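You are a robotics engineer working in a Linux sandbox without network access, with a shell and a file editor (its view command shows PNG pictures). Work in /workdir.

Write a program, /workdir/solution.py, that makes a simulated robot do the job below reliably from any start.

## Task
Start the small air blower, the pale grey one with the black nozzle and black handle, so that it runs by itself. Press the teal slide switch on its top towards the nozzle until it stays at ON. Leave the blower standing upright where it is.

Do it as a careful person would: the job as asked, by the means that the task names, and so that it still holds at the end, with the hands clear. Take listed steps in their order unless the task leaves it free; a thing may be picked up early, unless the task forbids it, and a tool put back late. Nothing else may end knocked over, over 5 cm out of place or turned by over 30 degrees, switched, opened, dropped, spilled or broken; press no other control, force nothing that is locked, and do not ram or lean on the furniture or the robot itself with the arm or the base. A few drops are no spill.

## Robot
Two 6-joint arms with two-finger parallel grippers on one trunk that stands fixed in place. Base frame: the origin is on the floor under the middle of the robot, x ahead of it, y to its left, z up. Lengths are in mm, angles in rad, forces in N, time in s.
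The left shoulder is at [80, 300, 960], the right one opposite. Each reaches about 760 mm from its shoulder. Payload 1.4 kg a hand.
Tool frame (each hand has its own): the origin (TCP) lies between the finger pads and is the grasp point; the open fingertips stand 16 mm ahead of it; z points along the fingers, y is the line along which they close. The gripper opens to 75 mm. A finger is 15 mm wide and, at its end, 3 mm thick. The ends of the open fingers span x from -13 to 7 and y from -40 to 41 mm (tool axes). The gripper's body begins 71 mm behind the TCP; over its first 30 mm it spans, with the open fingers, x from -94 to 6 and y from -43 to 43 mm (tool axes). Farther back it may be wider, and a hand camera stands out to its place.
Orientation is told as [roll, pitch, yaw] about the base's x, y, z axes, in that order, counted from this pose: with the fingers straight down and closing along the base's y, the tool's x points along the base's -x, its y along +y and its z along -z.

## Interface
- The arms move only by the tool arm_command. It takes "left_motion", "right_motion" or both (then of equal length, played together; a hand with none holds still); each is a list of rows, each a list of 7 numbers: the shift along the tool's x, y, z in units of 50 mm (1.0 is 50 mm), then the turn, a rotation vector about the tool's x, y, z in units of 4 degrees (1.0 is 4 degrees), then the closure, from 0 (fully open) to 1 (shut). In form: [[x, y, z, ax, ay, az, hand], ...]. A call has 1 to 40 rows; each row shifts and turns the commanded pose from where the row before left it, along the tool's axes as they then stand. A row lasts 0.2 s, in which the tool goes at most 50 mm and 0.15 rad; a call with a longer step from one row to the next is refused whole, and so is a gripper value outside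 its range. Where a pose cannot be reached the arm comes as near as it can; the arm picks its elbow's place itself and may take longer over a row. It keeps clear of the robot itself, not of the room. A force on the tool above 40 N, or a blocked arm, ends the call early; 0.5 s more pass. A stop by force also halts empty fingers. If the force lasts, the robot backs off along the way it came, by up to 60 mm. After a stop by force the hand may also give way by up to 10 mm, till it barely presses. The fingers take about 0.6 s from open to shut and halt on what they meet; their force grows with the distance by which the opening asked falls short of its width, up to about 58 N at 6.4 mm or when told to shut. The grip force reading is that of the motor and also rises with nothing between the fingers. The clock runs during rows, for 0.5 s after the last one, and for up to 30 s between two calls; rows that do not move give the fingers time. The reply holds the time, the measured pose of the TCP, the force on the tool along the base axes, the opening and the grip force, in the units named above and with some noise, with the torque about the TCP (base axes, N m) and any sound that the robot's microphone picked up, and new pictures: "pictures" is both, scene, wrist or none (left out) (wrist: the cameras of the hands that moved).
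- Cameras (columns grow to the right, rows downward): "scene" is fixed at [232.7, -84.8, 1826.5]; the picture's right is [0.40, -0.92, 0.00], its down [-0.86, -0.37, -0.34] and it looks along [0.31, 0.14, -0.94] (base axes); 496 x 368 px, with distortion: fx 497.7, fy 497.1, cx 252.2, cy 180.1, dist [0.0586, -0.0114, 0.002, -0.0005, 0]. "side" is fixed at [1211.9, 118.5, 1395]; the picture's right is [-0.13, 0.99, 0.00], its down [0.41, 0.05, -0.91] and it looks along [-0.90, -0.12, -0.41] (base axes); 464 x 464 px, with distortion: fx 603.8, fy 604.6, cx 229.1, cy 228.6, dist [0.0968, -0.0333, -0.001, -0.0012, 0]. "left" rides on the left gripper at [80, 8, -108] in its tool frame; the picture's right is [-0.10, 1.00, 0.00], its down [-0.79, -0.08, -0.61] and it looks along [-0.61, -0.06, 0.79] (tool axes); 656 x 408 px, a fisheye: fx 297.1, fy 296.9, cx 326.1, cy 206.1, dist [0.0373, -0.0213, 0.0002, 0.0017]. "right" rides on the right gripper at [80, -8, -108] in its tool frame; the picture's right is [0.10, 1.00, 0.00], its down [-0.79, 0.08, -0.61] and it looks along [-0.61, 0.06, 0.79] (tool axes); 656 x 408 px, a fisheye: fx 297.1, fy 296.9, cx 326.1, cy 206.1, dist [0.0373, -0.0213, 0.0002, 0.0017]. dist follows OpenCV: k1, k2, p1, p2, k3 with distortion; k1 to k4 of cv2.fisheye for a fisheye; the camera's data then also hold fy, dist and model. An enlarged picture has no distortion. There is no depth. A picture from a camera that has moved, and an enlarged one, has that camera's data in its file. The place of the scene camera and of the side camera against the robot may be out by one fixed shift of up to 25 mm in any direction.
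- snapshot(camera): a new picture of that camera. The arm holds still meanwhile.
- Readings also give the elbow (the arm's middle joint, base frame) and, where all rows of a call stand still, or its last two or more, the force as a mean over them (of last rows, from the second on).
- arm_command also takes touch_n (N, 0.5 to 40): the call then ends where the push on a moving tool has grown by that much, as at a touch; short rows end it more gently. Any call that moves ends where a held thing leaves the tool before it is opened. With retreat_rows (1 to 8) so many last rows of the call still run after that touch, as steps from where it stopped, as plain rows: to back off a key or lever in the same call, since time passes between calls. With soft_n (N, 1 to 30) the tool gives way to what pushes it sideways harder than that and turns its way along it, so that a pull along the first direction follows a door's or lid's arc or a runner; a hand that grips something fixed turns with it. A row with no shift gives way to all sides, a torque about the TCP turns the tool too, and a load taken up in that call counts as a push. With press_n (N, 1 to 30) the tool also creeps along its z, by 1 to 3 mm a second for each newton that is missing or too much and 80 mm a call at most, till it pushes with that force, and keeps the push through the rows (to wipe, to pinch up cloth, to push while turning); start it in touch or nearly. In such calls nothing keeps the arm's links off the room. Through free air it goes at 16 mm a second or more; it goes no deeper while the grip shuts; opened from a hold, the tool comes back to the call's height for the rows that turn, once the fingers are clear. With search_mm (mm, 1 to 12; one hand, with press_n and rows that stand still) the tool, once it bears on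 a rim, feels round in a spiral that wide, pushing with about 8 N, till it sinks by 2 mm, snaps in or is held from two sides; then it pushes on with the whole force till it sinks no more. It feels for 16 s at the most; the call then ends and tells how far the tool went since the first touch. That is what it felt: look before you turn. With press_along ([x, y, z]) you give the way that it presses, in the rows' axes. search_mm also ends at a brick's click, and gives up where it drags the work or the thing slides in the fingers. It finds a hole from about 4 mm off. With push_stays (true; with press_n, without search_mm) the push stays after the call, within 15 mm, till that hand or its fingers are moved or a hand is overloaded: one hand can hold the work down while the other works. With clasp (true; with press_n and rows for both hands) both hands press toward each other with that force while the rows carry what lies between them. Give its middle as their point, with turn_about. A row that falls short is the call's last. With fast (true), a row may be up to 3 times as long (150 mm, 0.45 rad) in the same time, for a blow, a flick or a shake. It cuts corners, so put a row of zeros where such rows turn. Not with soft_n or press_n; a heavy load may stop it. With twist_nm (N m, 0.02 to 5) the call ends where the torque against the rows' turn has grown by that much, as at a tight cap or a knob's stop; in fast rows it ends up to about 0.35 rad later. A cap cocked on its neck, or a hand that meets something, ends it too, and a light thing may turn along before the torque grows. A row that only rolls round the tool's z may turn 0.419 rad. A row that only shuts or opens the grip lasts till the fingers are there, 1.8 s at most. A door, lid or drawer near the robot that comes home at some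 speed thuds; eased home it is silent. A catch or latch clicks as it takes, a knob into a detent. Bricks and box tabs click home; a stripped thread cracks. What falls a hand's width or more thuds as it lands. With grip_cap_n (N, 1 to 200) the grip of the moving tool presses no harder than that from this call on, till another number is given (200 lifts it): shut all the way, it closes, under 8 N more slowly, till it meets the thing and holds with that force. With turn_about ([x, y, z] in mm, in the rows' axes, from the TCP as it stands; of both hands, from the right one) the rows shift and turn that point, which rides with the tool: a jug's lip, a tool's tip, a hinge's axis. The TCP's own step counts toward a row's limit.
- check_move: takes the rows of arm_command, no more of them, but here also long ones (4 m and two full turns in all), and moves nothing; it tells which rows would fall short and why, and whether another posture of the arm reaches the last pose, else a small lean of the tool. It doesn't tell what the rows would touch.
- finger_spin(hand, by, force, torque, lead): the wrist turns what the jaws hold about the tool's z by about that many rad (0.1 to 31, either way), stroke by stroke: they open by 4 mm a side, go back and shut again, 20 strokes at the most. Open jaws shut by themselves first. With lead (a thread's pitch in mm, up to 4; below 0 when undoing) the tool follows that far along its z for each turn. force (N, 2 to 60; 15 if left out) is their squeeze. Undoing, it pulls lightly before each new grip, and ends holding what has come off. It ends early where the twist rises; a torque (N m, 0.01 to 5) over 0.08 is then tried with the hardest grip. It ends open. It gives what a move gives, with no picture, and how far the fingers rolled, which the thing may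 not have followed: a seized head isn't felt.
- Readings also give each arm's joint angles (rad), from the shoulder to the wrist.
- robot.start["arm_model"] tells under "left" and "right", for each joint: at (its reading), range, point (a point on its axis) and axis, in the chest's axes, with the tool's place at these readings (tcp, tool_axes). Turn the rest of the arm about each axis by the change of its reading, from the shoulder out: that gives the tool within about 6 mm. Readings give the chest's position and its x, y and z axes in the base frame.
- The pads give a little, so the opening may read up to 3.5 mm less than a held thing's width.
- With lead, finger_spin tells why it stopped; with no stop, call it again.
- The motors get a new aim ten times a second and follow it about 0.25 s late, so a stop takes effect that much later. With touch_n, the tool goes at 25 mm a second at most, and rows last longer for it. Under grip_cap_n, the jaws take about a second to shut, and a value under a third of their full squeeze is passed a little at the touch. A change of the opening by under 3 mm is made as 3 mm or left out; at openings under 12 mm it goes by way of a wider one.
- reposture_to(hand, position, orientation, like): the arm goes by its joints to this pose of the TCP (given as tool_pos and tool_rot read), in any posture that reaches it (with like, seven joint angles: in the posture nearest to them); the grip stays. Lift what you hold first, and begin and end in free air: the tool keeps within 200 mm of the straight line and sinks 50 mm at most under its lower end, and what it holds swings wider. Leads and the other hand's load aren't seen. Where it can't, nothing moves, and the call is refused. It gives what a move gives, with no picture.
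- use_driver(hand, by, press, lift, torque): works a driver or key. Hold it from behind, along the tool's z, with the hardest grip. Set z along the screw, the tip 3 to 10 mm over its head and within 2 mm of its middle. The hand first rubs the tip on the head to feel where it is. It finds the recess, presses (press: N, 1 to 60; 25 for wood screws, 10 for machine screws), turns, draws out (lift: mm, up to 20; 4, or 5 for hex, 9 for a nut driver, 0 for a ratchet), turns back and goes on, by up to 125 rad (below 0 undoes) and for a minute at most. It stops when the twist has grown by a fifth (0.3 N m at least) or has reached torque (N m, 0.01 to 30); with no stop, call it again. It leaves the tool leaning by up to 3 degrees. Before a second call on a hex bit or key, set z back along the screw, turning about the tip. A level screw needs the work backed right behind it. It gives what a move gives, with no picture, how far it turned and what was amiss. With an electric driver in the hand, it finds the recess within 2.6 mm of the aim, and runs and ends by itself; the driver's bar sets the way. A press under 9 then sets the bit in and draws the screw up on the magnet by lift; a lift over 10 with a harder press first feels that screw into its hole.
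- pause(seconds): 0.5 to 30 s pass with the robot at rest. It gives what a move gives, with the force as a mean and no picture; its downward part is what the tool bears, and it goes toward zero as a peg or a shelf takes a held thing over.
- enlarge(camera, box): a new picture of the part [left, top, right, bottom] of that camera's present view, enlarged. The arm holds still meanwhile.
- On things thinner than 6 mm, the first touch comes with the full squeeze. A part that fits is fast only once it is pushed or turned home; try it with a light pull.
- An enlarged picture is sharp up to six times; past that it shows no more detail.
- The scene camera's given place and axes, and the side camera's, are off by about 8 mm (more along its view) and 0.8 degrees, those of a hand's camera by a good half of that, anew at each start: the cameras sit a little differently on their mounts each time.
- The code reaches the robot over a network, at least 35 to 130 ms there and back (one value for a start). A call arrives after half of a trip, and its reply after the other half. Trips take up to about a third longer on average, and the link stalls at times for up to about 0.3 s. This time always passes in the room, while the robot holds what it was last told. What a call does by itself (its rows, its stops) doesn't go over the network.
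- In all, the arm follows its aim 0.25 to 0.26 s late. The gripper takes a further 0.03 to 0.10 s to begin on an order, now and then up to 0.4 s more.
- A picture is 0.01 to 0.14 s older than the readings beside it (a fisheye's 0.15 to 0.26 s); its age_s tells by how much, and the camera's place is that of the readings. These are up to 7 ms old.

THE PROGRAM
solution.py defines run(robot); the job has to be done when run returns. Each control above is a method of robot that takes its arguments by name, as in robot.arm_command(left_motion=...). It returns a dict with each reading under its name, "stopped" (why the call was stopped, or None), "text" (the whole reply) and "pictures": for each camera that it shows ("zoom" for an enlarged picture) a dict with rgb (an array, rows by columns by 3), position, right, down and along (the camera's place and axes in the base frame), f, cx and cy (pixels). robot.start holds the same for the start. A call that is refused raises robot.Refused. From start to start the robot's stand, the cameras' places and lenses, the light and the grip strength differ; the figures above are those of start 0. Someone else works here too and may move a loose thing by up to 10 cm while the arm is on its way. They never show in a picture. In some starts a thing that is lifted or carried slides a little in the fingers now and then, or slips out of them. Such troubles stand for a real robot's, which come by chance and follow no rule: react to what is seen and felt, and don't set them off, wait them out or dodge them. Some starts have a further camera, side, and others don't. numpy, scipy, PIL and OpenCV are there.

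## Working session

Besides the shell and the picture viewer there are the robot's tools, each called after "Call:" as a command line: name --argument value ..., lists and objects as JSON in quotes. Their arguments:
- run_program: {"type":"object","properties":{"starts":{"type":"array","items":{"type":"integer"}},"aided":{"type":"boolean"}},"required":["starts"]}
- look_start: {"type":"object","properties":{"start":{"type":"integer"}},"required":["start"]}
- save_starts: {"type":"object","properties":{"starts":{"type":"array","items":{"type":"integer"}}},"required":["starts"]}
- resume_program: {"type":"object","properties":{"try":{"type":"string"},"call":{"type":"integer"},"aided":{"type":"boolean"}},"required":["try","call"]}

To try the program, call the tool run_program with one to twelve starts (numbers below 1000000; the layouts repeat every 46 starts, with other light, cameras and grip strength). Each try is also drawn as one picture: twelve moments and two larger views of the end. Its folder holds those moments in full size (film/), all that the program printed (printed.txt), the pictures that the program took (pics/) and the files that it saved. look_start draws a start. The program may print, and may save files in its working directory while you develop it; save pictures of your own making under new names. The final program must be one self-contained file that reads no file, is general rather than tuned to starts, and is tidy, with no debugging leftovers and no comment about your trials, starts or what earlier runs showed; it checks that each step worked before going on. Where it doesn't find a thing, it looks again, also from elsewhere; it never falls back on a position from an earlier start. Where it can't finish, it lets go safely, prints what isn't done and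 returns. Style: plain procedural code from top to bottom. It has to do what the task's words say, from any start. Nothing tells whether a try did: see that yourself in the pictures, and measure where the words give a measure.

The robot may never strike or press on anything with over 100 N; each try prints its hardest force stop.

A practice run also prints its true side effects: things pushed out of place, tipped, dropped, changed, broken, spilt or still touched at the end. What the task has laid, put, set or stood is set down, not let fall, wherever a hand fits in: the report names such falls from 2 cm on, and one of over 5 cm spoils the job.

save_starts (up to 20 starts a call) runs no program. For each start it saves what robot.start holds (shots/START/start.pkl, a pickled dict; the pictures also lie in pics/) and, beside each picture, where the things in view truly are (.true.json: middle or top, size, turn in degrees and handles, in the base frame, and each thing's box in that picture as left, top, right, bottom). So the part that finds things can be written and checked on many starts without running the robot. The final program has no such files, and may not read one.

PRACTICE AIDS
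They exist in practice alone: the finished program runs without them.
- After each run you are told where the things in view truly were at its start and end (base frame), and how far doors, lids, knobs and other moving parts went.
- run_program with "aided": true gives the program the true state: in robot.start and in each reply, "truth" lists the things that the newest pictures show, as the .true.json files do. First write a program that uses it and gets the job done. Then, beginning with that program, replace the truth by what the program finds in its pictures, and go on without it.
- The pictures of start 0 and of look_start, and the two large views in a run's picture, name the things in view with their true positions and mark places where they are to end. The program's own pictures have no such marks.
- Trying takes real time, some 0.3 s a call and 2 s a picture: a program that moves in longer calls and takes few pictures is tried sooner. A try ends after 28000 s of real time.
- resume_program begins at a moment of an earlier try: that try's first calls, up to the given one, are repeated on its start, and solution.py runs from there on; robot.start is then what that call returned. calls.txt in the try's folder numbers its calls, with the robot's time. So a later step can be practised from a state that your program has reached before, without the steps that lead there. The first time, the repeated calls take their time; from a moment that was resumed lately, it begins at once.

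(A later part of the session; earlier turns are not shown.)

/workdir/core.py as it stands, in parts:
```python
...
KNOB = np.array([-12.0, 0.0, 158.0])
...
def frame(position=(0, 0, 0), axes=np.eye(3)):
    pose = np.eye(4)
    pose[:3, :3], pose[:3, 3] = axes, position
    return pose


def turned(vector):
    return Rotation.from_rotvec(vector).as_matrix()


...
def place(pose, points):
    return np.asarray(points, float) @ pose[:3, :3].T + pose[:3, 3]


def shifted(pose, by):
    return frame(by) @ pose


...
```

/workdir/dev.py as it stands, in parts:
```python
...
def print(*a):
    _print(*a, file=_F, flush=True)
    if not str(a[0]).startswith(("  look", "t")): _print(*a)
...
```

```bash
cd /workdir && cut -c1-240 runs/011_start22/dev.txt | sed -n 8,40p; cat runs/011_start22/calls.txt | cut -c1-200 | tail -14
```

```text
  look#2 knob0 [570.4  56.9 925. ] rot [  1.8  -4.6 -87.7] slide -0.4 match 0.91 knob 41 tips [-18.6 -85.3 221.3  54.5 -85.6 204.4] 0.2s
t12.8 l [517.   30.7 974.3] lag [-0.6 -1.   6.1] F [-0.6, -0.1, 2.0] op 75.0 0.1 q [ 714  508 1470  354 2278  379] [([570.0, 62.0, 918.0], 0.0), ([570.0, 27.0, 837.0], 0)] 
  look#3 knob0 [569.1  57.5 924.6] rot [  3.   -4.7 -88.4] slide 0.1 match 0.94 knob 42 tips [-22.3 -43.9 204.3  50.7 -42.2 187.2] 0.1s
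t14.7 l [560.   32.6 958.9] lag [-0.4 -0.1  6.3] F [-2.5, 1.9, 1.0] op 75.0 0.1 q [ 661  593 1475  117 2248  250] [([570.0, 62.0, 918.0], 0.0), ([570.0, 27.0, 837.0], 0)] 
  look#4 knob0 [568.7  57.4 924. ] rot [  3.1  -4.8 -88.8] slide -0.1 match 0.82 knob 40 tips [-24.    0.7 188.   49.    1.1 170.7] 0.2s
t16.8 l [559.9  30.7 945.9] lag [-0.3 -0.   5.5] F [0.2, 0.0, 2.3] op 75.0 0.1 q [ 661  607 1501   77 2239  250] [([570.0, 62.0, 918.0], 0.0), ([570.0, 27.0, 837.0], 0)] 
  look#5 knob0 [569.8  58.1 923.7] rot [  1.3  -5.  -89.2] slide -0.3 match 0.91 knob 29 tips [-22.3  -1.7 175.1  50.7  -0.8 157.8] 0.2s
t18.5 l [561.4  29.8 940.5] lag [-0.2 -1.2  7.3] F [0.9, -0.1, 1.9] op 75.0 0.0 q [ 658  613 1520   44 2222  246] [([570.0, 62.0, 918.0], 0.0), ([570.0, 27.0, 837.0], 0)] 
  look#6 knob0 [568.2  58.4 924. ] rot [  2.4  -4.7 -88.5] slide -0.2 match 0.89 knob 39 tips [-21.4   2.  168.7  51.8   1.  152.7] 0.2s
t20.2 l [559.8  30.9 934.1] lag [-0.5 -1.   5.9] F [1.1, -0.6, 2.1] op 75.0 0.1 q [ 658  618 1534   26 2229  243] [([570.0, 62.0, 918.0], 0.0), ([570.0, 27.0, 837.0], 0)] 
  look#7 knob0 [566.8  58.1 924.2] rot [  3.   -4.6 -88.4] slide -0.1 match 0.87 knob 40 tips [-23.4   1.7 162.5  49.7   0.4 145.9] 0.2s
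t21.7 l [559.5  32.6 929.4] lag [-0.   1.6  5.3] F [-2.0, 3.2, 1.8] op 75.0 0.0 q [ 661  630 1534   28 2250  248] [([570.0, 62.0, 918.0], 0.0), ([570.0, 27.0, 837.0], 0)] 
  look#8 knob0 [565.8  56.9 924.3] rot [  3.6  -4.6 -88.4] slide 0.0 match 0.80 knob 36 tips [-26.9   1.5 158.4  46.1   1.3 140.9] 0.2s
STRADDLE True [-26.9   1.5 158.4  46.1   1.3 140.9]
t25.1 l [561.4  30.5 931.3] lag [0. 0. 0.] F [0.8, 0.4, 0.4] op 46.1 0.1 q [ 663  634 1527   17 2257  260] [([570.0, 53.0, 918.0], 12.0), ([570.0, 31.0, 837.0], 1)] ['stopped in row 9 (left hand): the held thing left the tool; the commanded
The pinch ended early: the left arm stopped: stopped in row 9 (left hand): the held thing left the tool; the commanded pose is now the measured one.
t27.9 l [561.4  30.6 931.2] lag [ 0.   0.1 -0.1] F [0.5, 0.6, -0.4] op 75.0 0.1 q [ 663  634 1527   17 2257  260] [([570.0, 55.0, 918.0], 12.0), ([570.0, 32.0, 837.0], 0)] 
t29.9 l [560.9  31.3 963.5] lag [ -0.5   0.8 -12.8] F [0.0, -0.5, -2.3] op 75.0 0.1 q [ 663  600 1436  159 2257  260] [([570.0, 55.0, 918.0], 12.0), ([570.0, 32.0, 837.0], 0)] 
  look#9 knob0 [567.9  59.8 924.7] rot [  3.1  -4.9 -88.5] slide 12.1 match 0.86 knob 40 tips [-19.9   2.1 191.6  53.1   2.8 174. ] 0.2s
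t31.9 l [ 562.7   30.3 1035.8] lag [  1.3  -0.2 -10.5] F [-0.8, 1.7, -2.6] op 75.0 0.0 q [ 661  579 1185  429 2255  258] [([570.0, 55.0, 918.0], 12.0), ([570.0, 32.0, 837.0], 0)] 
t35.4 l [ 397.5  298.2 1027. ] lag [-0.9 -1.4  0.7] F [-2.9, -1.4, -1.2] op 75.0 0.0 q [ -59   66 1578 1148 1274 -700] [([570.0, 55.0, 918.0], 12.0), ([570.0, 32.0, 837.0], 0)] 
t38.0 l [397.3 299.2 886.5] lag [-1.1 -0.4  0.2] F [-4.8, 0.4, 0.1] op 75.0 0.0 q [   5  456 1634 1040 1576   -9] [([570.0, 55.0, 918.0], 12.0), ([570.0, 32.0, 837.0], 0)] 
  look#10 knob0 [578.5  67.1 924.8] rot [ -0.   -0.2 -89.6] slide 12.3 match 0.94 knob 35 tips  0.4s
Done: the blower stands upright with its switch at ON.
15 18.6 s snapshot
16 20.2 s arm_command
17 20.2 s snapshot
18 21.7 s arm_command
19 21.8 s snapshot
20 25.1 s arm_command
21 27.9 s arm_command
22 29.9 s arm_command
23 29.9 s snapshot
24 31.9 s arm_command
25 35.4 s arm_command
26 38.0 s arm_command
27 38.0 s snapshot
28 38.1 s enlarge
```

View /workdir/runs/011_start22/film.png

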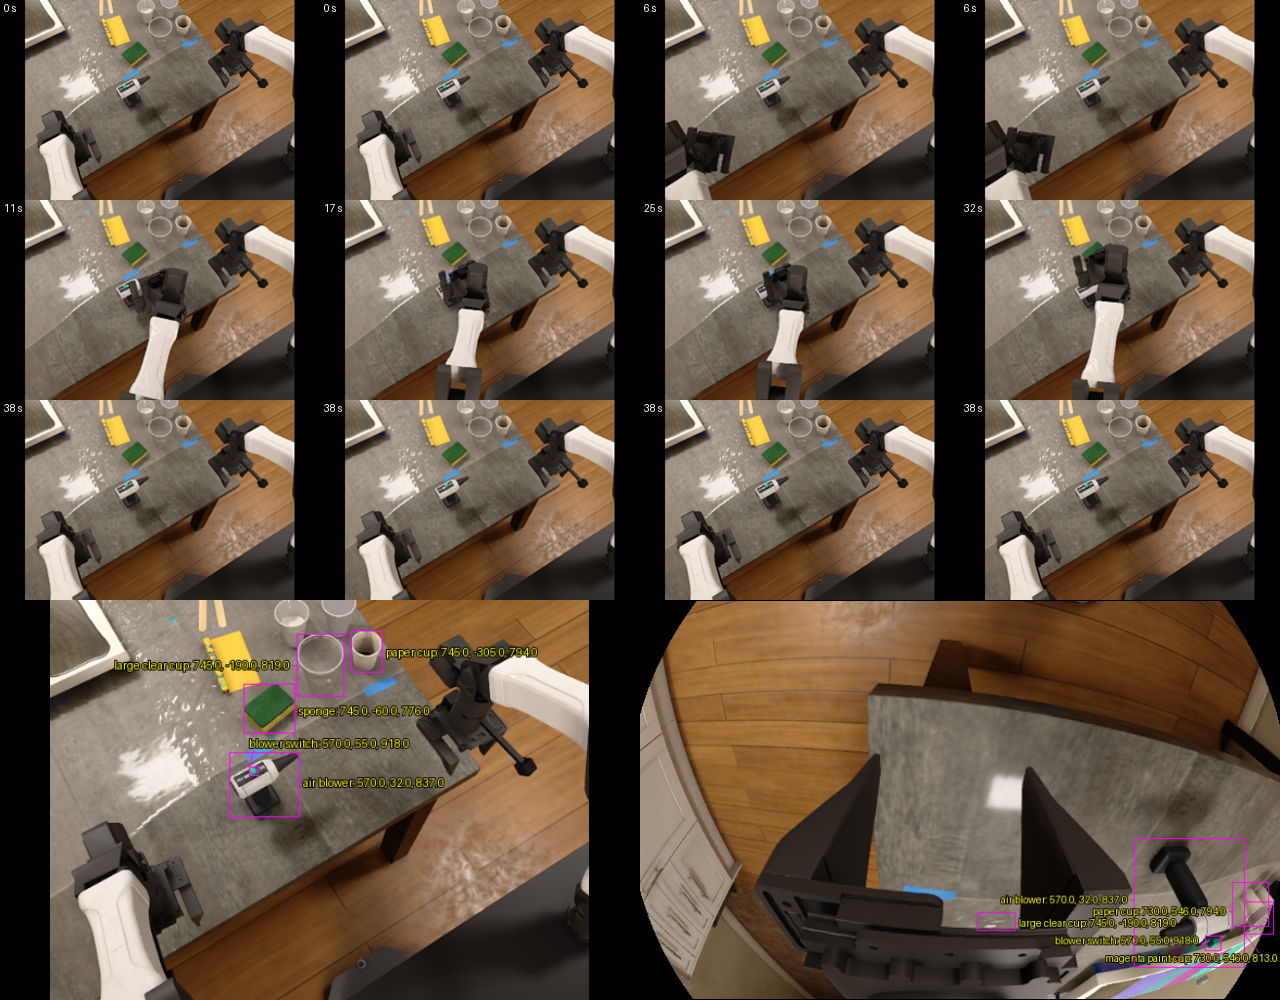

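```bash
cd /workdir && cat > exp.py <<'E'

# ---- experiments, chosen by layout
_MODE = [None]; _N = [0]
_run2, _afar, _ch2 = run, look_from_afar, choose_pinch
def run(robot):
    c = [t["centre"] for t in robot.start["truth"] if t["name"] == "air blower"][0]
    _MODE[0] = {(620, -23): "tilt80", (620, 27): "tilt80", (570, 27): "nofixed", (520, -23): "shift", (570, -23): "shift"}[(round(c[0]), round(c[1]))]
    _MODE.append(np.random.default_rng(int(robot.start["pictures"]["scene"]["f"] * 100)).uniform(0, 6.283))
    print("MODE", _MODE)
    _run2(robot)
def look_from_afar(robot, name):
    if _MODE[0] == "nofixed": return None
    r = _afar(robot, name); _N[0] += 1
    if _MODE[0] == "shift" and _N[0] == 1:
        r = dict(r, pose=shifted(r["pose"], (100 * np.cos(_MODE[1]), 100 * np.sin(_MODE[1]), 0)) @ frame(axes=turned([0, 0, 0.3 * np.sin(5 * _MODE[1])])))
    return r
def choose_pinch(arms, blower):
    a, t, s = _ch2(arms, blower)
    return (a, np.radians(80), s) if _MODE[0] == "tilt80" else (a, t, s)
E
cat core.py motion.py main.py dev.py exp.py > solution.py
```

```text
(no output)
```

Call:
run_program --starts '[25,26,27,28,29,32,33,34,38,39]' --aided true

```text
start 25: the program ran to its end; ended at 44 s after 30 calls; force stops 0; side effects: none; picture: runs/012_start25/film.png
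truly, at the start (base frame, mm): blower switch middle [620.0, 12.0, 918.0], slid to 0.0 (shut 0.0, open 12.0); air blower middle [620.0, -23.0, 837.0], turned -90.0 degrees; large clear cup middle [795.0, -240.0, 819.0], turned -90.0 degrees; paper cup middle [795.0, -355.0, 794.0], turned -90.0 degrees; magenta paint cup middle [780.0, 496.0, 813.0], turned -90.0 degrees; paper cup middle [780.0, 496.0, 794.0], turned -90.0 degrees
truly, at the end (base frame, mm): blower switch middle [620.0, 0.0, 918.0], slid to 12.0 (shut 0.0, open 12.0); air blower middle [620.0, -23.0, 837.0], turned -90.0 degrees; large clear cup middle [795.0, -240.0, 819.0], turned -90.0 degrees; paper cup middle [795.0, -355.0, 794.0], turned -90.0 degrees; magenta paint cup middle [780.0, 496.0, 813.0], turned -90.0 degrees; paper cup middle [780.0, 496.0, 794.0], turned -90.0 degrees
truly, parts that move: blower switch slides from 0 (shut) to 12 (open) mm: 0 at the start, 0 to 12 on the way, 12 at the end
MODE ['tilt80', 4.658995944275464]
CHOICE right 60 1 1.9s
CHOICE right 60 1 0.7s
STRADDLE True [-20.5   0.2 156.3  52.7   0.  139.6]
Done: the blower stands upright with its switch at ON.

start 26: the program ran to its end; ended at 50 s after 34 calls; force stops 0; side effects: none; picture: runs/012_start26/film.png
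truly, at the start (base frame, mm): blower switch middle [620.0, 62.0, 918.0], slid to 0.0 (shut 0.0, open 12.0); air blower middle [620.0, 27.0, 837.0], turned -90.0 degrees; paper cup middle [795.0, -305.0, 794.0], turned -90.0 degrees; large clear cup middle [795.0, -190.0, 819.0], turned -90.0 degrees
truly, at the end (base frame, mm): blower switch middle [620.0, 51.0, 918.0], slid to 12.0 (shut 0.0, open 12.0); air blower middle [620.0, 28.0, 837.0], turned -90.0 degrees; paper cup middle [795.0, -305.0, 794.0], turned -90.0 degrees; large clear cup middle [795.0, -190.0, 819.0], turned -90.0 degrees
truly, parts that move: blower switch slides from 0 (shut) to 12 (open) mm: 0 at the start, 0 to 12 on the way, 12 at the end
MODE ['tilt80', 4.658995944275464]
CHOICE right 70 1 2.1s
CHOICE right 70 1 0.7s
STRADDLE True [-23.7  -2.8 155.   49.6  -2.2 139.3]
Done: the blower stands upright with its switch at ON.

start 27: the program ran to its end; ended at 60 s after 33 calls; force stops 0; side effects: none; picture: runs/012_start27/film.png
truly, at the start (base frame, mm): blower switch middle [570.0, 62.0, 918.0], slid to 0.0 (shut 0.0, open 12.0); air blower middle [570.0, 27.0, 837.0], turned -90.0 degrees; paper cup middle [745.0, -305.0, 794.0], turned -90.0 degrees; large clear cup middle [745.0, -190.0, 819.0], turned -90.0 degrees; magenta paint cup middle [730.0, 546.0, 813.0], turned -90.0 degrees; paper cup middle [730.0, 546.0, 794.0], turned -90.0 degrees; sponge middle [745.0, -60.0, 776.0]
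truly, at the end (base frame, mm): blower switch middle [570.0, 51.0, 918.0], slid to 12.0 (shut 0.0, open 12.0); air blower middle [570.0, 28.0, 837.0], turned -90.0 degrees; paper cup middle [745.0, -305.0, 794.0], turned -90.0 degrees; large clear cup middle [745.0, -190.0, 819.0], turned -90.0 degrees; magenta paint cup middle [730.0, 546.0, 813.0], turned -90.0 degrees; paper cup middle [730.0, 546.0, 794.0], turned -90.0 degrees; sponge middle [745.0, -60.0, 776.0]
truly, parts that move: blower switch slides from 0 (shut) to 12 (open) mm: 0 at the start, 0 to 12 on the way, 12 at the end
MODE ['nofixed', 4.658995944275464]
CHOICE right 60 1 1.9s
CHOICE right 60 1 1.0s
STRADDLE True [-23.1  -0.3 156.9  50.   -0.7 140.4]
Done: the blower stands upright with its switch at ON.

start 28: the program ran to its end; ended at 45 s after 34 calls; force stops 0; side effects: none; picture: runs/012_start28/film.png
truly, at the start (base frame, mm): blower switch middle [520.0, 12.0, 918.0], slid to 0.0 (shut 0.0, open 12.0); large clear cup middle [695.0, -240.0, 819.0], turned -90.0 degrees; paper cup middle [695.0, -355.0, 794.0], turned -90.0 degrees; air blower middle [520.0, -23.0, 837.0], turned -90.0 degrees; magenta paint cup middle [680.0, 496.0, 813.0], turned -90.0 degrees; paper cup middle [680.0, 496.0, 794.0], turned -90.0 degrees; sponge middle [695.0, -110.0, 776.0]; plastic cup middle [800.0, -350.0, 807.0], turned -90.0 degrees; teal paint cup middle [684.0, 595.0, 813.0], turned -90.0 degrees; paper cup middle [684.0, 596.0, 794.0], turned -90.0 degrees; white paint cup middle [830.0, -250.0, 807.0], turned -90.0 degrees
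truly, at the end (base frame, mm): blower switch middle [520.0, 2.0, 918.0], slid to 12.0 (shut 0.0, open 12.0); large clear cup middle [695.0, -240.0, 819.0], turned -90.0 degrees; paper cup middle [695.0, -355.0, 794.0], turned -90.0 degrees; air blower middle [520.0, -21.0, 837.0], turned -90.0 degrees; magenta paint cup middle [680.0, 496.0, 813.0], turned -90.0 degrees; paper cup middle [680.0, 496.0, 794.0], turned -90.0 degrees; sponge middle [695.0, -110.0, 776.0]; plastic cup middle [800.0, -350.0, 807.0], turned -90.0 degrees; teal paint cup middle [684.0, 595.0, 813.0], turned -90.0 degrees; paper cup middle [684.0, 596.0, 794.0], turned -90.0 degrees; white paint cup middle [830.0, -250.0, 807.0], turned -90.0 degrees
truly, parts that move: blower switch slides from 0 (shut) to 12 (open) mm: 0 at the start, 0 to 12 on the way, 12 at the end
MODE ['shift', 4.658995944275464]
CHOICE right 50 1 1.9s
CHOICE right 50 1 1.1s
STRADDLE True [-24.   -0.2 158.6  49.    0.1 141.2]
Done: the blower stands upright with its switch at ON.

start 29: the program ran to its end; ended at 43 s after 32 calls; force stops 0; side effects: none; picture: runs/012_start29/film.png
truly, at the start (base frame, mm): blower switch middle [570.0, 12.0, 918.0], slid to 0.0 (shut 0.0, open 12.0); air blower middle [570.0, -23.0, 837.0], turned -90.0 degrees; large clear cup middle [745.0, -240.0, 819.0], turned -90.0 degrees; paper cup middle [745.0, -355.0, 794.0], turned -90.0 degrees; magenta paint cup middle [730.0, 496.0, 813.0], turned -90.0 degrees; paper cup middle [730.0, 496.0, 794.0], turned -90.0 degrees; sponge middle [745.0, -110.0, 776.0]
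truly, at the end (base frame, mm): blower switch middle [570.0, 2.0, 918.0], slid to 12.0 (shut 0.0, open 12.0); air blower middle [570.0, -21.0, 837.0], turned -90.0 degrees; large clear cup middle [745.0, -240.0, 819.0], turned -90.0 degrees; paper cup middle [745.0, -355.0, 794.0], turned -90.0 degrees; magenta paint cup middle [730.0, 496.0, 813.0], turned -90.0 degrees; paper cup middle [730.0, 496.0, 794.0], turned -90.0 degrees; sponge middle [745.0, -110.0, 776.0]; toothpick middle [779.0, 141.0, 761.0], turned -94.0 degrees
truly, parts that move: blower switch slides from 0 (shut) to 12 (open) mm: 0 at the start, 0 to 12 on the way, 12 at the end
MODE ['shift', 4.658995944275464]
CHOICE right 50 1 1.9s
CHOICE right 50 1 0.7s
STRADDLE True [-22.1  -1.8 157.6  51.   -1.9 141.1]
Done: the blower stands upright with its switch at ON.

start 32: the program ran to its end; ended at 49 s after 36 calls; force stops 0; side effects: none; picture: runs/012_start32/film.png
truly, at the start (base frame, mm): blower switch middle [570.0, 12.0, 918.0], slid to 0.0 (shut 0.0, open 12.0); air blower middle [570.0, -23.0, 837.0], turned -90.0 degrees; large clear cup middle [745.0, -240.0, 819.0], turned -90.0 degrees; paper cup middle [745.0, -355.0, 794.0], turned -90.0 degrees; magenta paint cup middle [730.0, 496.0, 813.0], turned -90.0 degrees; paper cup middle [730.0, 496.0, 794.0], turned -90.0 degrees; sponge middle [745.0, -110.0, 776.0]
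truly, at the end (base frame, mm): blower switch middle [570.0, 2.0, 918.0], slid to 12.0 (shut 0.0, open 12.0); air blower middle [570.0, -21.0, 837.0], turned -90.0 degrees; large clear cup middle [745.0, -240.0, 819.0], turned -90.0 degrees; paper cup middle [745.0, -355.0, 794.0], turned -90.0 degrees; magenta paint cup middle [730.0, 496.0, 813.0], turned -90.0 degrees; paper cup middle [730.0, 496.0, 794.0], turned -90.0 degrees; sponge middle [745.0, -110.0, 776.0]
truly, parts that move: blower switch slides from 0 (shut) to 12 (open) mm: 0 at the start, 0 to 12 on the way, 12 at the end
MODE ['shift', 4.658995944275464]
CHOICE right 50 1 1.9s
CHOICE right 50 1 1.1s
STRADDLE True [-24.    1.  157.9  49.    1.  140.8]
Done: the blower stands upright with its switch at ON.

start 33: the program ran to its end; ended at 60 s after 38 calls; force stops 0; side effects: none; picture: runs/012_start33/film.png
truly, at the start (base frame, mm): blower switch middle [570.0, 62.0, 918.0], slid to 0.0 (shut 0.0, open 12.0); air blower middle [570.0, 27.0, 837.0], turned -90.0 degrees; paper cup middle [745.0, -305.0, 794.0], turned -90.0 degrees; large clear cup middle [745.0, -190.0, 819.0], turned -90.0 degrees; magenta paint cup middle [730.0, 546.0, 813.0], turned -90.0 degrees; paper cup middle [730.0, 546.0, 794.0], turned -90.0 degrees; sponge middle [745.0, -60.0, 776.0]
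truly, at the end (base frame, mm): blower switch middle [570.0, 52.0, 918.0], slid to 12.0 (shut 0.0, open 12.0); air blower middle [570.0, 29.0, 837.0], turned -90.0 degrees; paper cup middle [745.0, -305.0, 794.0], turned -90.0 degrees; large clear cup middle [745.0, -190.0, 819.0], turned -90.0 degrees; magenta paint cup middle [730.0, 546.0, 813.0], turned -90.0 degrees; paper cup middle [730.0, 546.0, 794.0], turned -90.0 degrees; sponge middle [745.0, -60.0, 776.0]
truly, parts that move: blower switch slides from 0 (shut) to 12 (open) mm: 0 at the start, 0 to 12 on the way, 12 at the end
MODE ['nofixed', 4.658995944275464]
CHOICE right 60 1 1.7s
CHOICE right 60 1 1.2s
STRADDLE True [-24.2  -0.6 157.1  48.9   0.2 140.1]
Done: the blower stands upright with its switch at ON.

start 34: the program ran to its end; ended at 46 s after 32 calls; force stops 0; side effects: none; picture: runs/012_start34/film.png
truly, at the start (base frame, mm): blower switch middle [520.0, 12.0, 918.0], slid to 0.0 (shut 0.0, open 12.0); large clear cup middle [695.0, -240.0, 819.0], turned -90.0 degrees; paper cup middle [695.0, -355.0, 794.0], turned -90.0 degrees; air blower middle [520.0, -23.0, 837.0], turned -90.0 degrees; magenta paint cup middle [680.0, 496.0, 813.0], turned -90.0 degrees; paper cup middle [680.0, 496.0, 794.0], turned -90.0 degrees; sponge middle [695.0, -110.0, 776.0]; plastic cup middle [800.0, -350.0, 807.0], turned -90.0 degrees; teal paint cup middle [684.0, 595.0, 813.0], turned -90.0 degrees; paper cup middle [684.0, 596.0, 794.0], turned -90.0 degrees; white paint cup middle [830.0, -250.0, 807.0], turned -90.0 degrees
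truly, at the end (base frame, mm): blower switch middle [521.0, 3.0, 918.0], slid to 12.0 (shut 0.0, open 12.0); large clear cup middle [695.0, -240.0, 819.0], turned -90.0 degrees; paper cup middle [695.0, -355.0, 794.0], turned -90.0 degrees; air blower middle [520.0, -20.0, 837.0], turned -91.0 degrees; magenta paint cup middle [680.0, 496.0, 813.0], turned -90.0 degrees; paper cup middle [680.0, 496.0, 794.0], turned -90.0 degrees; sponge middle [695.0, -110.0, 776.0]; toothpick middle [729.0, 141.0, 761.0], turned -94.0 degrees; plastic cup middle [800.0, -350.0, 807.0], turned -90.0 degrees; teal paint cup middle [684.0, 595.0, 813.0], turned -90.0 degrees; paper cup middle [684.0, 596.0, 794.0], turned -90.0 degrees; white paint cup middle [830.0, -250.0, 807.0], turned -90.0 degrees
truly, parts that move: blower switch slides from 0 (shut) to 12 (open) mm: 0 at the start, 0 to 12 on the way, 12 at the end
MODE ['shift', 4.658995944275464]
CHOICE right 50 1 1.9s
CHOICE right 50 1 0.8s
STRADDLE True [-23.1   2.1 156.8  50.    2.4 140.1]
Done: the blower stands upright with its switch at ON.

start 38: the program ran to its end; ended at 45 s after 32 calls; force stops 0; side effects: none; picture: runs/012_start38/film.png
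truly, at the start (base frame, mm): blower switch middle [520.0, 12.0, 918.0], slid to 0.0 (shut 0.0, open 12.0); large clear cup middle [695.0, -240.0, 819.0], turned -90.0 degrees; paper cup middle [695.0, -355.0, 794.0], turned -90.0 degrees; air blower middle [520.0, -23.0, 837.0], turned -90.0 degrees; magenta paint cup middle [680.0, 496.0, 813.0], turned -90.0 degrees; paper cup middle [680.0, 496.0, 794.0], turned -90.0 degrees; sponge middle [695.0, -110.0, 776.0]; plastic cup middle [800.0, -350.0, 807.0], turned -90.0 degrees; teal paint cup middle [684.0, 595.0, 813.0], turned -90.0 degrees; paper cup middle [684.0, 596.0, 794.0], turned -90.0 degrees; white paint cup middle [830.0, -250.0, 807.0], turned -90.0 degrees
truly, at the end (base frame, mm): blower switch middle [520.0, 3.0, 918.0], slid to 12.0 (shut 0.0, open 12.0); large clear cup middle [695.0, -240.0, 819.0], turned -90.0 degrees; paper cup middle [695.0, -355.0, 794.0], turned -90.0 degrees; air blower middle [520.0, -20.0, 837.0], turned -91.0 degrees; magenta paint cup middle [680.0, 496.0, 813.0], turned -90.0 degrees; paper cup middle [680.0, 496.0, 794.0], turned -90.0 degrees; sponge middle [695.0, -110.0, 776.0]; toothpick middle [729.0, 141.0, 761.0], turned -94.0 degrees; plastic cup middle [800.0, -350.0, 807.0], turned -90.0 degrees; teal paint cup middle [684.0, 595.0, 813.0], turned -90.0 degrees; paper cup middle [684.0, 596.0, 794.0], turned -90.0 degrees; white paint cup middle [830.0, -250.0, 807.0], turned -90.0 degrees
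truly, parts that move: blower switch slides from 0 (shut) to 12 (open) mm: 0 at the start, 0 to 12 on the way, 12 at the end
MODE ['shift', 4.658995944275464]
CHOICE right 50 1 1.8s
CHOICE right 50 1 0.7s
STRADDLE True [-23.   -0.1 157.5  50.   -0.1 140.4]
Done: the blower stands upright with its switch at ON.

start 39: the program ran to its end; ended at 40 s after 30 calls; force stops 0; side effects: none; picture: runs/012_start39/film.png
truly, at the start (base frame, mm): blower switch middle [570.0, 12.0, 918.0], slid to 0.0 (shut 0.0, open 12.0); air blower middle [570.0, -23.0, 837.0], turned -90.0 degrees; large clear cup middle [745.0, -240.0, 819.0], turned -90.0 degrees; paper cup middle [745.0, -355.0, 794.0], turned -90.0 degrees; magenta paint cup middle [730.0, 496.0, 813.0], turned -90.0 degrees; paper cup middle [730.0, 496.0, 794.0], turned -90.0 degrees; sponge middle [745.0, -110.0, 776.0]
truly, at the end (base frame, mm): blower switch middle [571.0, 4.0, 918.0], slid to 12.0 (shut 0.0, open 12.0); air blower middle [570.0, -19.0, 837.0], turned -91.0 degrees; large clear cup middle [745.0, -240.0, 819.0], turned -90.0 degrees; paper cup middle [745.0, -355.0, 794.0], turned -90.0 degrees; magenta paint cup middle [730.0, 496.0, 813.0], turned -90.0 degrees; paper cup middle [730.0, 496.0, 794.0], turned -90.0 degrees; sponge middle [745.0, -110.0, 776.0]; toothpick middle [779.0, 141.0, 761.0], turned -94.0 degrees
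truly, parts that move: blower switch slides from 0 (shut) to 12 (open) mm: 0 at the start, 0 to 12 on the way, 12 at the end
MODE ['shift', 4.658995944275464]
CHOICE right 50 1 1.3s
CHOICE right 50 1 0.8s
STRADDLE True [-24.5   2.5 157.4  48.5   2.7 140.3]
Done: the blower stands upright with its switch at ON.
```

```bash
cd /workdir && cat > exp.py <<'E'

# ---- experiments
_N = [0]; _A = [0]
_run2, _afar = run, look_from_afar
def run(robot):
    _A[0] = np.random.default_rng(int(robot.start["pictures"]["scene"]["rgb"].astype(int).sum())).uniform(-1.2, 4.2)
    print("MODE", np.degrees(_A[0]).round(), list(robot.start["pictures"]))
    _run2(robot)
def look_from_afar(robot, name):
    r = _afar(robot, name); _N[0] += 1
    if _N[0] == 1:
        r = dict(r, pose=shifted(r["pose"], (100 * np.cos(_A[0]), 100 * np.sin(_A[0]), 0)) @ frame(axes=turned([0, 0, 0.3 * np.sin(5 * _A[0])])))
    return r
E
cat core.py motion.py main.py dev.py exp.py > solution.py
```

```text
(no output)
```

Call:
run_program --starts '[30,31,35,36,37,40,41,42]' --aided true

```text
start 30: the program ran to its end; ended at 49 s after 36 calls; force stops 0; side effects: none; picture: runs/013_start30/film.png
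truly, at the start (base frame, mm): blower switch middle [570.0, 62.0, 918.0], slid to 0.0 (shut 0.0, open 12.0); air blower middle [570.0, 27.0, 837.0], turned -90.0 degrees; paper cup middle [745.0, -305.0, 794.0], turned -90.0 degrees; large clear cup middle [745.0, -190.0, 819.0], turned -90.0 degrees; magenta paint cup middle [730.0, 546.0, 813.0], turned -90.0 degrees; paper cup middle [730.0, 546.0, 794.0], turned -90.0 degrees; sponge middle [745.0, -60.0, 776.0]
truly, at the end (base frame, mm): blower switch middle [570.0, 51.0, 918.0], slid to 12.0 (shut 0.0, open 12.0); air blower middle [570.0, 28.0, 837.0], turned -90.0 degrees; paper cup middle [745.0, -305.0, 794.0], turned -90.0 degrees; large clear cup middle [745.0, -190.0, 819.0], turned -90.0 degrees; toothpick middle [779.0, 191.0, 761.0], turned -94.0 degrees; magenta paint cup middle [730.0, 546.0, 813.0], turned -90.0 degrees; paper cup middle [730.0, 546.0, 794.0], turned -90.0 degrees; sponge middle [745.0, -60.0, 776.0]
truly, parts that move: blower switch slides from 0 (shut) to 12 (open) mm: 0 at the start, 0 to 12 on the way, 12 at the end
MODE 213.0 ['scene', 'right', 'left', 'side']
CHOICE right 50 1 1.8s
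CHOICE right 60 1 1.0s
STRADDLE True [-23.8   0.1 157.4  49.3   0.3 140.3]
Done: the blower stands upright with its switch at ON.

start 31: the program ran to its end; ended at 47 s after 36 calls; force stops 0; side effects: none; picture: runs/013_start31/film.png
truly, at the start (base frame, mm): blower switch middle [520.0, 12.0, 918.0], slid to 0.0 (shut 0.0, open 12.0); large clear cup middle [695.0, -240.0, 819.0], turned -90.0 degrees; paper cup middle [695.0, -355.0, 794.0], turned -90.0 degrees; air blower middle [520.0, -23.0, 837.0], turned -90.0 degrees; magenta paint cup middle [680.0, 496.0, 813.0], turned -90.0 degrees; paper cup middle [680.0, 496.0, 794.0], turned -90.0 degrees; sponge middle [695.0, -110.0, 776.0]; plastic cup middle [800.0, -350.0, 807.0], turned -90.0 degrees; teal paint cup middle [684.0, 595.0, 813.0], turned -90.0 degrees; paper cup middle [684.0, 596.0, 794.0], turned -90.0 degrees; white paint cup middle [830.0, -250.0, 807.0], turned -90.0 degrees
truly, at the end (base frame, mm): blower switch middle [520.0, 2.0, 918.0], slid to 12.0 (shut 0.0, open 12.0); large clear cup middle [695.0, -240.0, 819.0], turned -90.0 degrees; paper cup middle [695.0, -355.0, 794.0], turned -90.0 degrees; air blower middle [520.0, -21.0, 837.0], turned -90.0 degrees; magenta paint cup middle [680.0, 496.0, 813.0], turned -90.0 degrees; paper cup middle [680.0, 496.0, 794.0], turned -90.0 degrees; sponge middle [695.0, -110.0, 776.0]; toothpick middle [729.0, 141.0, 761.0], turned -94.0 degrees; plastic cup middle [800.0, -350.0, 807.0], turned -90.0 degrees; teal paint cup middle [684.0, 595.0, 813.0], turned -90.0 degrees; paper cup middle [684.0, 596.0, 794.0], turned -90.0 degrees; white paint cup middle [830.0, -250.0, 807.0], turned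 -90.0 degrees
truly, parts that move: blower switch slides from 0 (shut) to 12 (open) mm: 0 at the start, 0 to 12 on the way, 12 at the end
MODE 148.0 ['scene', 'right', 'left', 'side']
CHOICE right 50 1 1.8s
CHOICE right 50 1 0.9s
STRADDLE True [-22.9  -0.8 157.9  50.1  -0.7 140.6]
Done: the blower stands upright with its switch at ON.

start 35: the program ran to its end; ended at 45 s after 32 calls; force stops 0; side effects: none; picture: runs/013_start35/film.png
truly, at the start (base frame, mm): blower switch middle [570.0, 12.0, 918.0], slid to 0.0 (shut 0.0, open 12.0); air blower middle [570.0, -23.0, 837.0], turned -90.0 degrees; large clear cup middle [745.0, -240.0, 819.0], turned -90.0 degrees; paper cup middle [745.0, -355.0, 794.0], turned -90.0 degrees; magenta paint cup middle [730.0, 496.0, 813.0], turned -90.0 degrees; paper cup middle [730.0, 496.0, 794.0], turned -90.0 degrees; sponge middle [745.0, -110.0, 776.0]
truly, at the end (base frame, mm): blower switch middle [571.0, 2.0, 918.0], slid to 12.0 (shut 0.0, open 12.0); air blower middle [571.0, -21.0, 837.0], turned -90.0 degrees; large clear cup middle [745.0, -240.0, 819.0], turned -90.0 degrees; paper cup middle [745.0, -355.0, 794.0], turned -90.0 degrees; magenta paint cup middle [730.0, 496.0, 813.0], turned -90.0 degrees; paper cup middle [730.0, 496.0, 794.0], turned -90.0 degrees; sponge middle [745.0, -110.0, 776.0]; toothpick middle [779.0, 141.0, 761.0], turned -94.0 degrees
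truly, parts that move: blower switch slides from 0 (shut) to 12 (open) mm: 0 at the start, 0 to 12 on the way, 12 at the end
MODE -66.0 ['scene', 'right', 'left', 'side']
CHOICE right 50 1 2.0s
CHOICE right 50 1 1.1s
STRADDLE True [-22.8   1.4 157.2  50.2   1.3 140.2]
Done: the blower stands upright with its switch at ON.

start 36: the program ran to its end; ended at 41 s after 30 calls; force stops 0; side effects: none; picture: runs/013_start36/film.png
truly, at the start (base frame, mm): blower switch middle [520.0, 12.0, 918.0], slid to 0.0 (shut 0.0, open 12.0); large clear cup middle [695.0, -240.0, 819.0], turned -90.0 degrees; paper cup middle [695.0, -355.0, 794.0], turned -90.0 degrees; air blower middle [520.0, -23.0, 837.0], turned -90.0 degrees; magenta paint cup middle [680.0, 496.0, 813.0], turned -90.0 degrees; paper cup middle [680.0, 496.0, 794.0], turned -90.0 degrees; sponge middle [695.0, -110.0, 776.0]; plastic cup middle [800.0, -350.0, 807.0], turned -90.0 degrees; teal paint cup middle [684.0, 595.0, 813.0], turned -90.0 degrees; paper cup middle [684.0, 596.0, 794.0], turned -90.0 degrees; white paint cup middle [830.0, -250.0, 807.0], turned -90.0 degrees
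truly, at the end (base frame, mm): blower switch middle [520.0, 2.0, 918.0], slid to 12.0 (shut 0.0, open 12.0); large clear cup middle [695.0, -240.0, 819.0], turned -90.0 degrees; paper cup middle [695.0, -355.0, 794.0], turned -90.0 degrees; air blower middle [520.0, -21.0, 837.0], turned -90.0 degrees; magenta paint cup middle [680.0, 496.0, 813.0], turned -90.0 degrees; paper cup middle [680.0, 496.0, 794.0], turned -90.0 degrees; sponge middle [695.0, -110.0, 776.0]; toothpick middle [729.0, 141.0, 761.0], turned -94.0 degrees; plastic cup middle [800.0, -350.0, 807.0], turned -90.0 degrees; teal paint cup middle [684.0, 595.0, 813.0], turned -90.0 degrees; paper cup middle [684.0, 596.0, 794.0], turned -90.0 degrees; white paint cup middle [830.0, -250.0, 807.0], turned -90.0 degrees
truly, parts that move: blower switch slides from 0 (shut) to 12 (open) mm: 0 at the start, 0 to 12 on the way, 12 at the end
MODE -62.0 ['scene', 'right', 'left', 'side']
CHOICE right 50 1 1.7s
CHOICE right 50 1 1.0s
STRADDLE True [-22.5   0.2 157.3  50.5   0.5 140.3]
Done: the blower stands upright with its switch at ON.

start 37: the program ran to its end; ended at 41 s after 28 calls; force stops 0; side effects: none; picture: runs/013_start37/film.png
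truly, at the start (base frame, mm): blower switch middle [570.0, 12.0, 918.0], slid to 0.0 (shut 0.0, open 12.0); air blower middle [570.0, -23.0, 837.0], turned -90.0 degrees; large clear cup middle [745.0, -240.0, 819.0], turned -90.0 degrees; paper cup middle [745.0, -355.0, 794.0], turned -90.0 degrees; magenta paint cup middle [730.0, 496.0, 813.0], turned -90.0 degrees; paper cup middle [730.0, 496.0, 794.0], turned -90.0 degrees; sponge middle [745.0, -110.0, 776.0]
truly, at the end (base frame, mm): blower switch middle [570.0, 3.0, 918.0], slid to 12.0 (shut 0.0, open 12.0); air blower middle [570.0, -20.0, 837.0], turned -90.0 degrees; large clear cup middle [745.0, -240.0, 819.0], turned -90.0 degrees; paper cup middle [745.0, -355.0, 794.0], turned -90.0 degrees; magenta paint cup middle [730.0, 496.0, 813.0], turned -90.0 degrees; paper cup middle [730.0, 496.0, 794.0], turned -90.0 degrees; sponge middle [745.0, -110.0, 776.0]; toothpick middle [779.0, 141.0, 761.0], turned -94.0 degrees
truly, parts that move: blower switch slides from 0 (shut) to 12 (open) mm: 0 at the start, 0 to 12 on the way, 12 at the end
MODE 199.0 ['scene', 'right', 'left', 'side']
CHOICE left 50 1 1.5s
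CHOICE left 60 1 0.7s
STRADDLE True [-24.2   0.4 157.8  48.9  -0.7 140.8]
Done: the blower stands upright with its switch at ON.

start 40: the program ran to its end; ended at 42 s after 30 calls; force stops 0; side effects: none; picture: runs/013_start40/film.png
truly, at the start (base frame, mm): blower switch middle [520.0, 12.0, 918.0], slid to 0.0 (shut 0.0, open 12.0); large clear cup middle [695.0, -240.0, 819.0], turned -90.0 degrees; paper cup middle [695.0, -355.0, 794.0], turned -90.0 degrees; air blower middle [520.0, -23.0, 837.0], turned -90.0 degrees; magenta paint cup middle [680.0, 496.0, 813.0], turned -90.0 degrees; paper cup middle [680.0, 496.0, 794.0], turned -90.0 degrees; sponge middle [695.0, -110.0, 776.0]; plastic cup middle [800.0, -350.0, 807.0], turned -90.0 degrees; teal paint cup middle [684.0, 595.0, 813.0], turned -90.0 degrees; paper cup middle [684.0, 596.0, 794.0], turned -90.0 degrees; white paint cup middle [830.0, -250.0, 807.0], turned -90.0 degrees
truly, at the end (base frame, mm): blower switch middle [520.0, 0.0, 918.0], slid to 12.0 (shut 0.0, open 12.0); large clear cup middle [695.0, -240.0, 819.0], turned -90.0 degrees; paper cup middle [695.0, -355.0, 794.0], turned -90.0 degrees; air blower middle [520.0, -23.0, 837.0], turned -90.0 degrees; magenta paint cup middle [680.0, 496.0, 813.0], turned -90.0 degrees; paper cup middle [680.0, 496.0, 794.0], turned -90.0 degrees; sponge middle [695.0, -110.0, 776.0]; plastic cup middle [800.0, -350.0, 807.0], turned -90.0 degrees; teal paint cup middle [684.0, 595.0, 813.0], turned -90.0 degrees; paper cup middle [684.0, 596.0, 794.0], turned -90.0 degrees; white paint cup middle [830.0, -250.0, 807.0], turned -90.0 degrees
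truly, parts that move: blower switch slides from 0 (shut) to 12 (open) mm: 0 at the start, 0 to 12 on the way, 12 at the end
MODE -29.0 ['scene', 'right', 'left', 'side']
CHOICE right 60 1 1.9s
CHOICE right 50 1 1.0s
STRADDLE True [-22.3   1.6 158.5  50.7   1.  141.6]
Done: the blower stands upright with its switch at ON.

start 41: the program ran to its end; ended at 45 s after 32 calls; force stops 0; side effects: none; picture: runs/013_start41/film.png
truly, at the start (base frame, mm): blower switch middle [570.0, 12.0, 918.0], slid to 0.0 (shut 0.0, open 12.0); air blower middle [570.0, -23.0, 837.0], turned -90.0 degrees; large clear cup middle [745.0, -240.0, 819.0], turned -90.0 degrees; paper cup middle [745.0, -355.0, 794.0], turned -90.0 degrees; magenta paint cup middle [730.0, 496.0, 813.0], turned -90.0 degrees; paper cup middle [730.0, 496.0, 794.0], turned -90.0 degrees; sponge middle [745.0, -110.0, 776.0]
truly, at the end (base frame, mm): blower switch middle [570.0, 1.0, 918.0], slid to 12.0 (shut 0.0, open 12.0); air blower middle [570.0, -22.0, 837.0], turned -90.0 degrees; large clear cup middle [745.0, -240.0, 819.0], turned -90.0 degrees; paper cup middle [745.0, -355.0, 794.0], turned -90.0 degrees; magenta paint cup middle [730.0, 496.0, 813.0], turned -90.0 degrees; paper cup middle [730.0, 496.0, 794.0], turned -90.0 degrees; sponge middle [745.0, -110.0, 776.0]; toothpick middle [779.0, 141.0, 761.0], turned -94.0 degrees
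truly, parts that move: blower switch slides from 0 (shut) to 12 (open) mm: 0 at the start, 0 to 12 on the way, 12 at the end
MODE 82.0 ['scene', 'right', 'left', 'side']
CHOICE right 70 1 2.2s
CHOICE right 50 1 0.8s
STRADDLE True [-22.    1.1 157.3  51.    1.  140.1]
Done: the blower stands upright with its switch at ON.

start 42: the program ran to its end; ended at 44 s after 32 calls; force stops 0; side effects: none; picture: runs/013_start42/film.png
truly, at the start (base frame, mm): blower switch middle [570.0, 12.0, 918.0], slid to 0.0 (shut 0.0, open 12.0); air blower middle [570.0, -23.0, 837.0], turned -90.0 degrees; large clear cup middle [745.0, -240.0, 819.0], turned -90.0 degrees; paper cup middle [745.0, -355.0, 794.0], turned -90.0 degrees; magenta paint cup middle [730.0, 496.0, 813.0], turned -90.0 degrees; paper cup middle [730.0, 496.0, 794.0], turned -90.0 degrees; sponge middle [745.0, -110.0, 776.0]
truly, at the end (base frame, mm): blower switch middle [571.0, 3.0, 918.0], slid to 12.0 (shut 0.0, open 12.0); air blower middle [571.0, -20.0, 837.0], turned -90.0 degrees; large clear cup middle [745.0, -240.0, 819.0], turned -90.0 degrees; paper cup middle [745.0, -355.0, 794.0], turned -90.0 degrees; magenta paint cup middle [730.0, 496.0, 813.0], turned -90.0 degrees; paper cup middle [730.0, 496.0, 794.0], turned -90.0 degrees; sponge middle [745.0, -110.0, 776.0]
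truly, parts that move: blower switch slides from 0 (shut) to 12 (open) mm: 0 at the start, 0 to 12 on the way, 12 at the end
MODE 216.0 ['scene', 'right', 'left', 'side']
CHOICE right 50 1 1.4s
CHOICE right 50 1 1.2s
STRADDLE True [-23.5   0.7 158.   49.5   1.  140.7]
Done: the blower stands upright with its switch at ON.
```

```bash
cd /workdir && cat > exp.py <<'E'

# ---- experiments
_afar, _loc2, _run2 = look_from_afar, locate, run
_OFF = [False]
def locate(*a, **k):
    r = _loc2(*a, **k)
    if _OFF[0]: print("scene candidate", None if r is None else (place(r["pose"], KNOB).round(), round(r["match"], 2)))
    return None if _OFF[0] else r
def look_from_afar(robot, name):
    _OFF[0] = name == "scene"
    try: r = _afar(robot, name)
    finally: _OFF[0] = False
    print("AFAR", name, None if r is None else (place(r["pose"], KNOB).round(), round(r["slide"], 1), round(r["match"], 2)))
    return r
def run(robot):
    for box in ([0, 0, 2, 2], [0, 0, 5, 9], [486, 100, 496, 140]):
        try: robot.enlarge(camera="scene", box=box); print("box ok", box)
        except robot.Refused as e: print("box refused", box, e)
    _run2(robot)
E
cat core.py motion.py main.py dev.py exp.py > solution.py
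```

```text
(no output)
```

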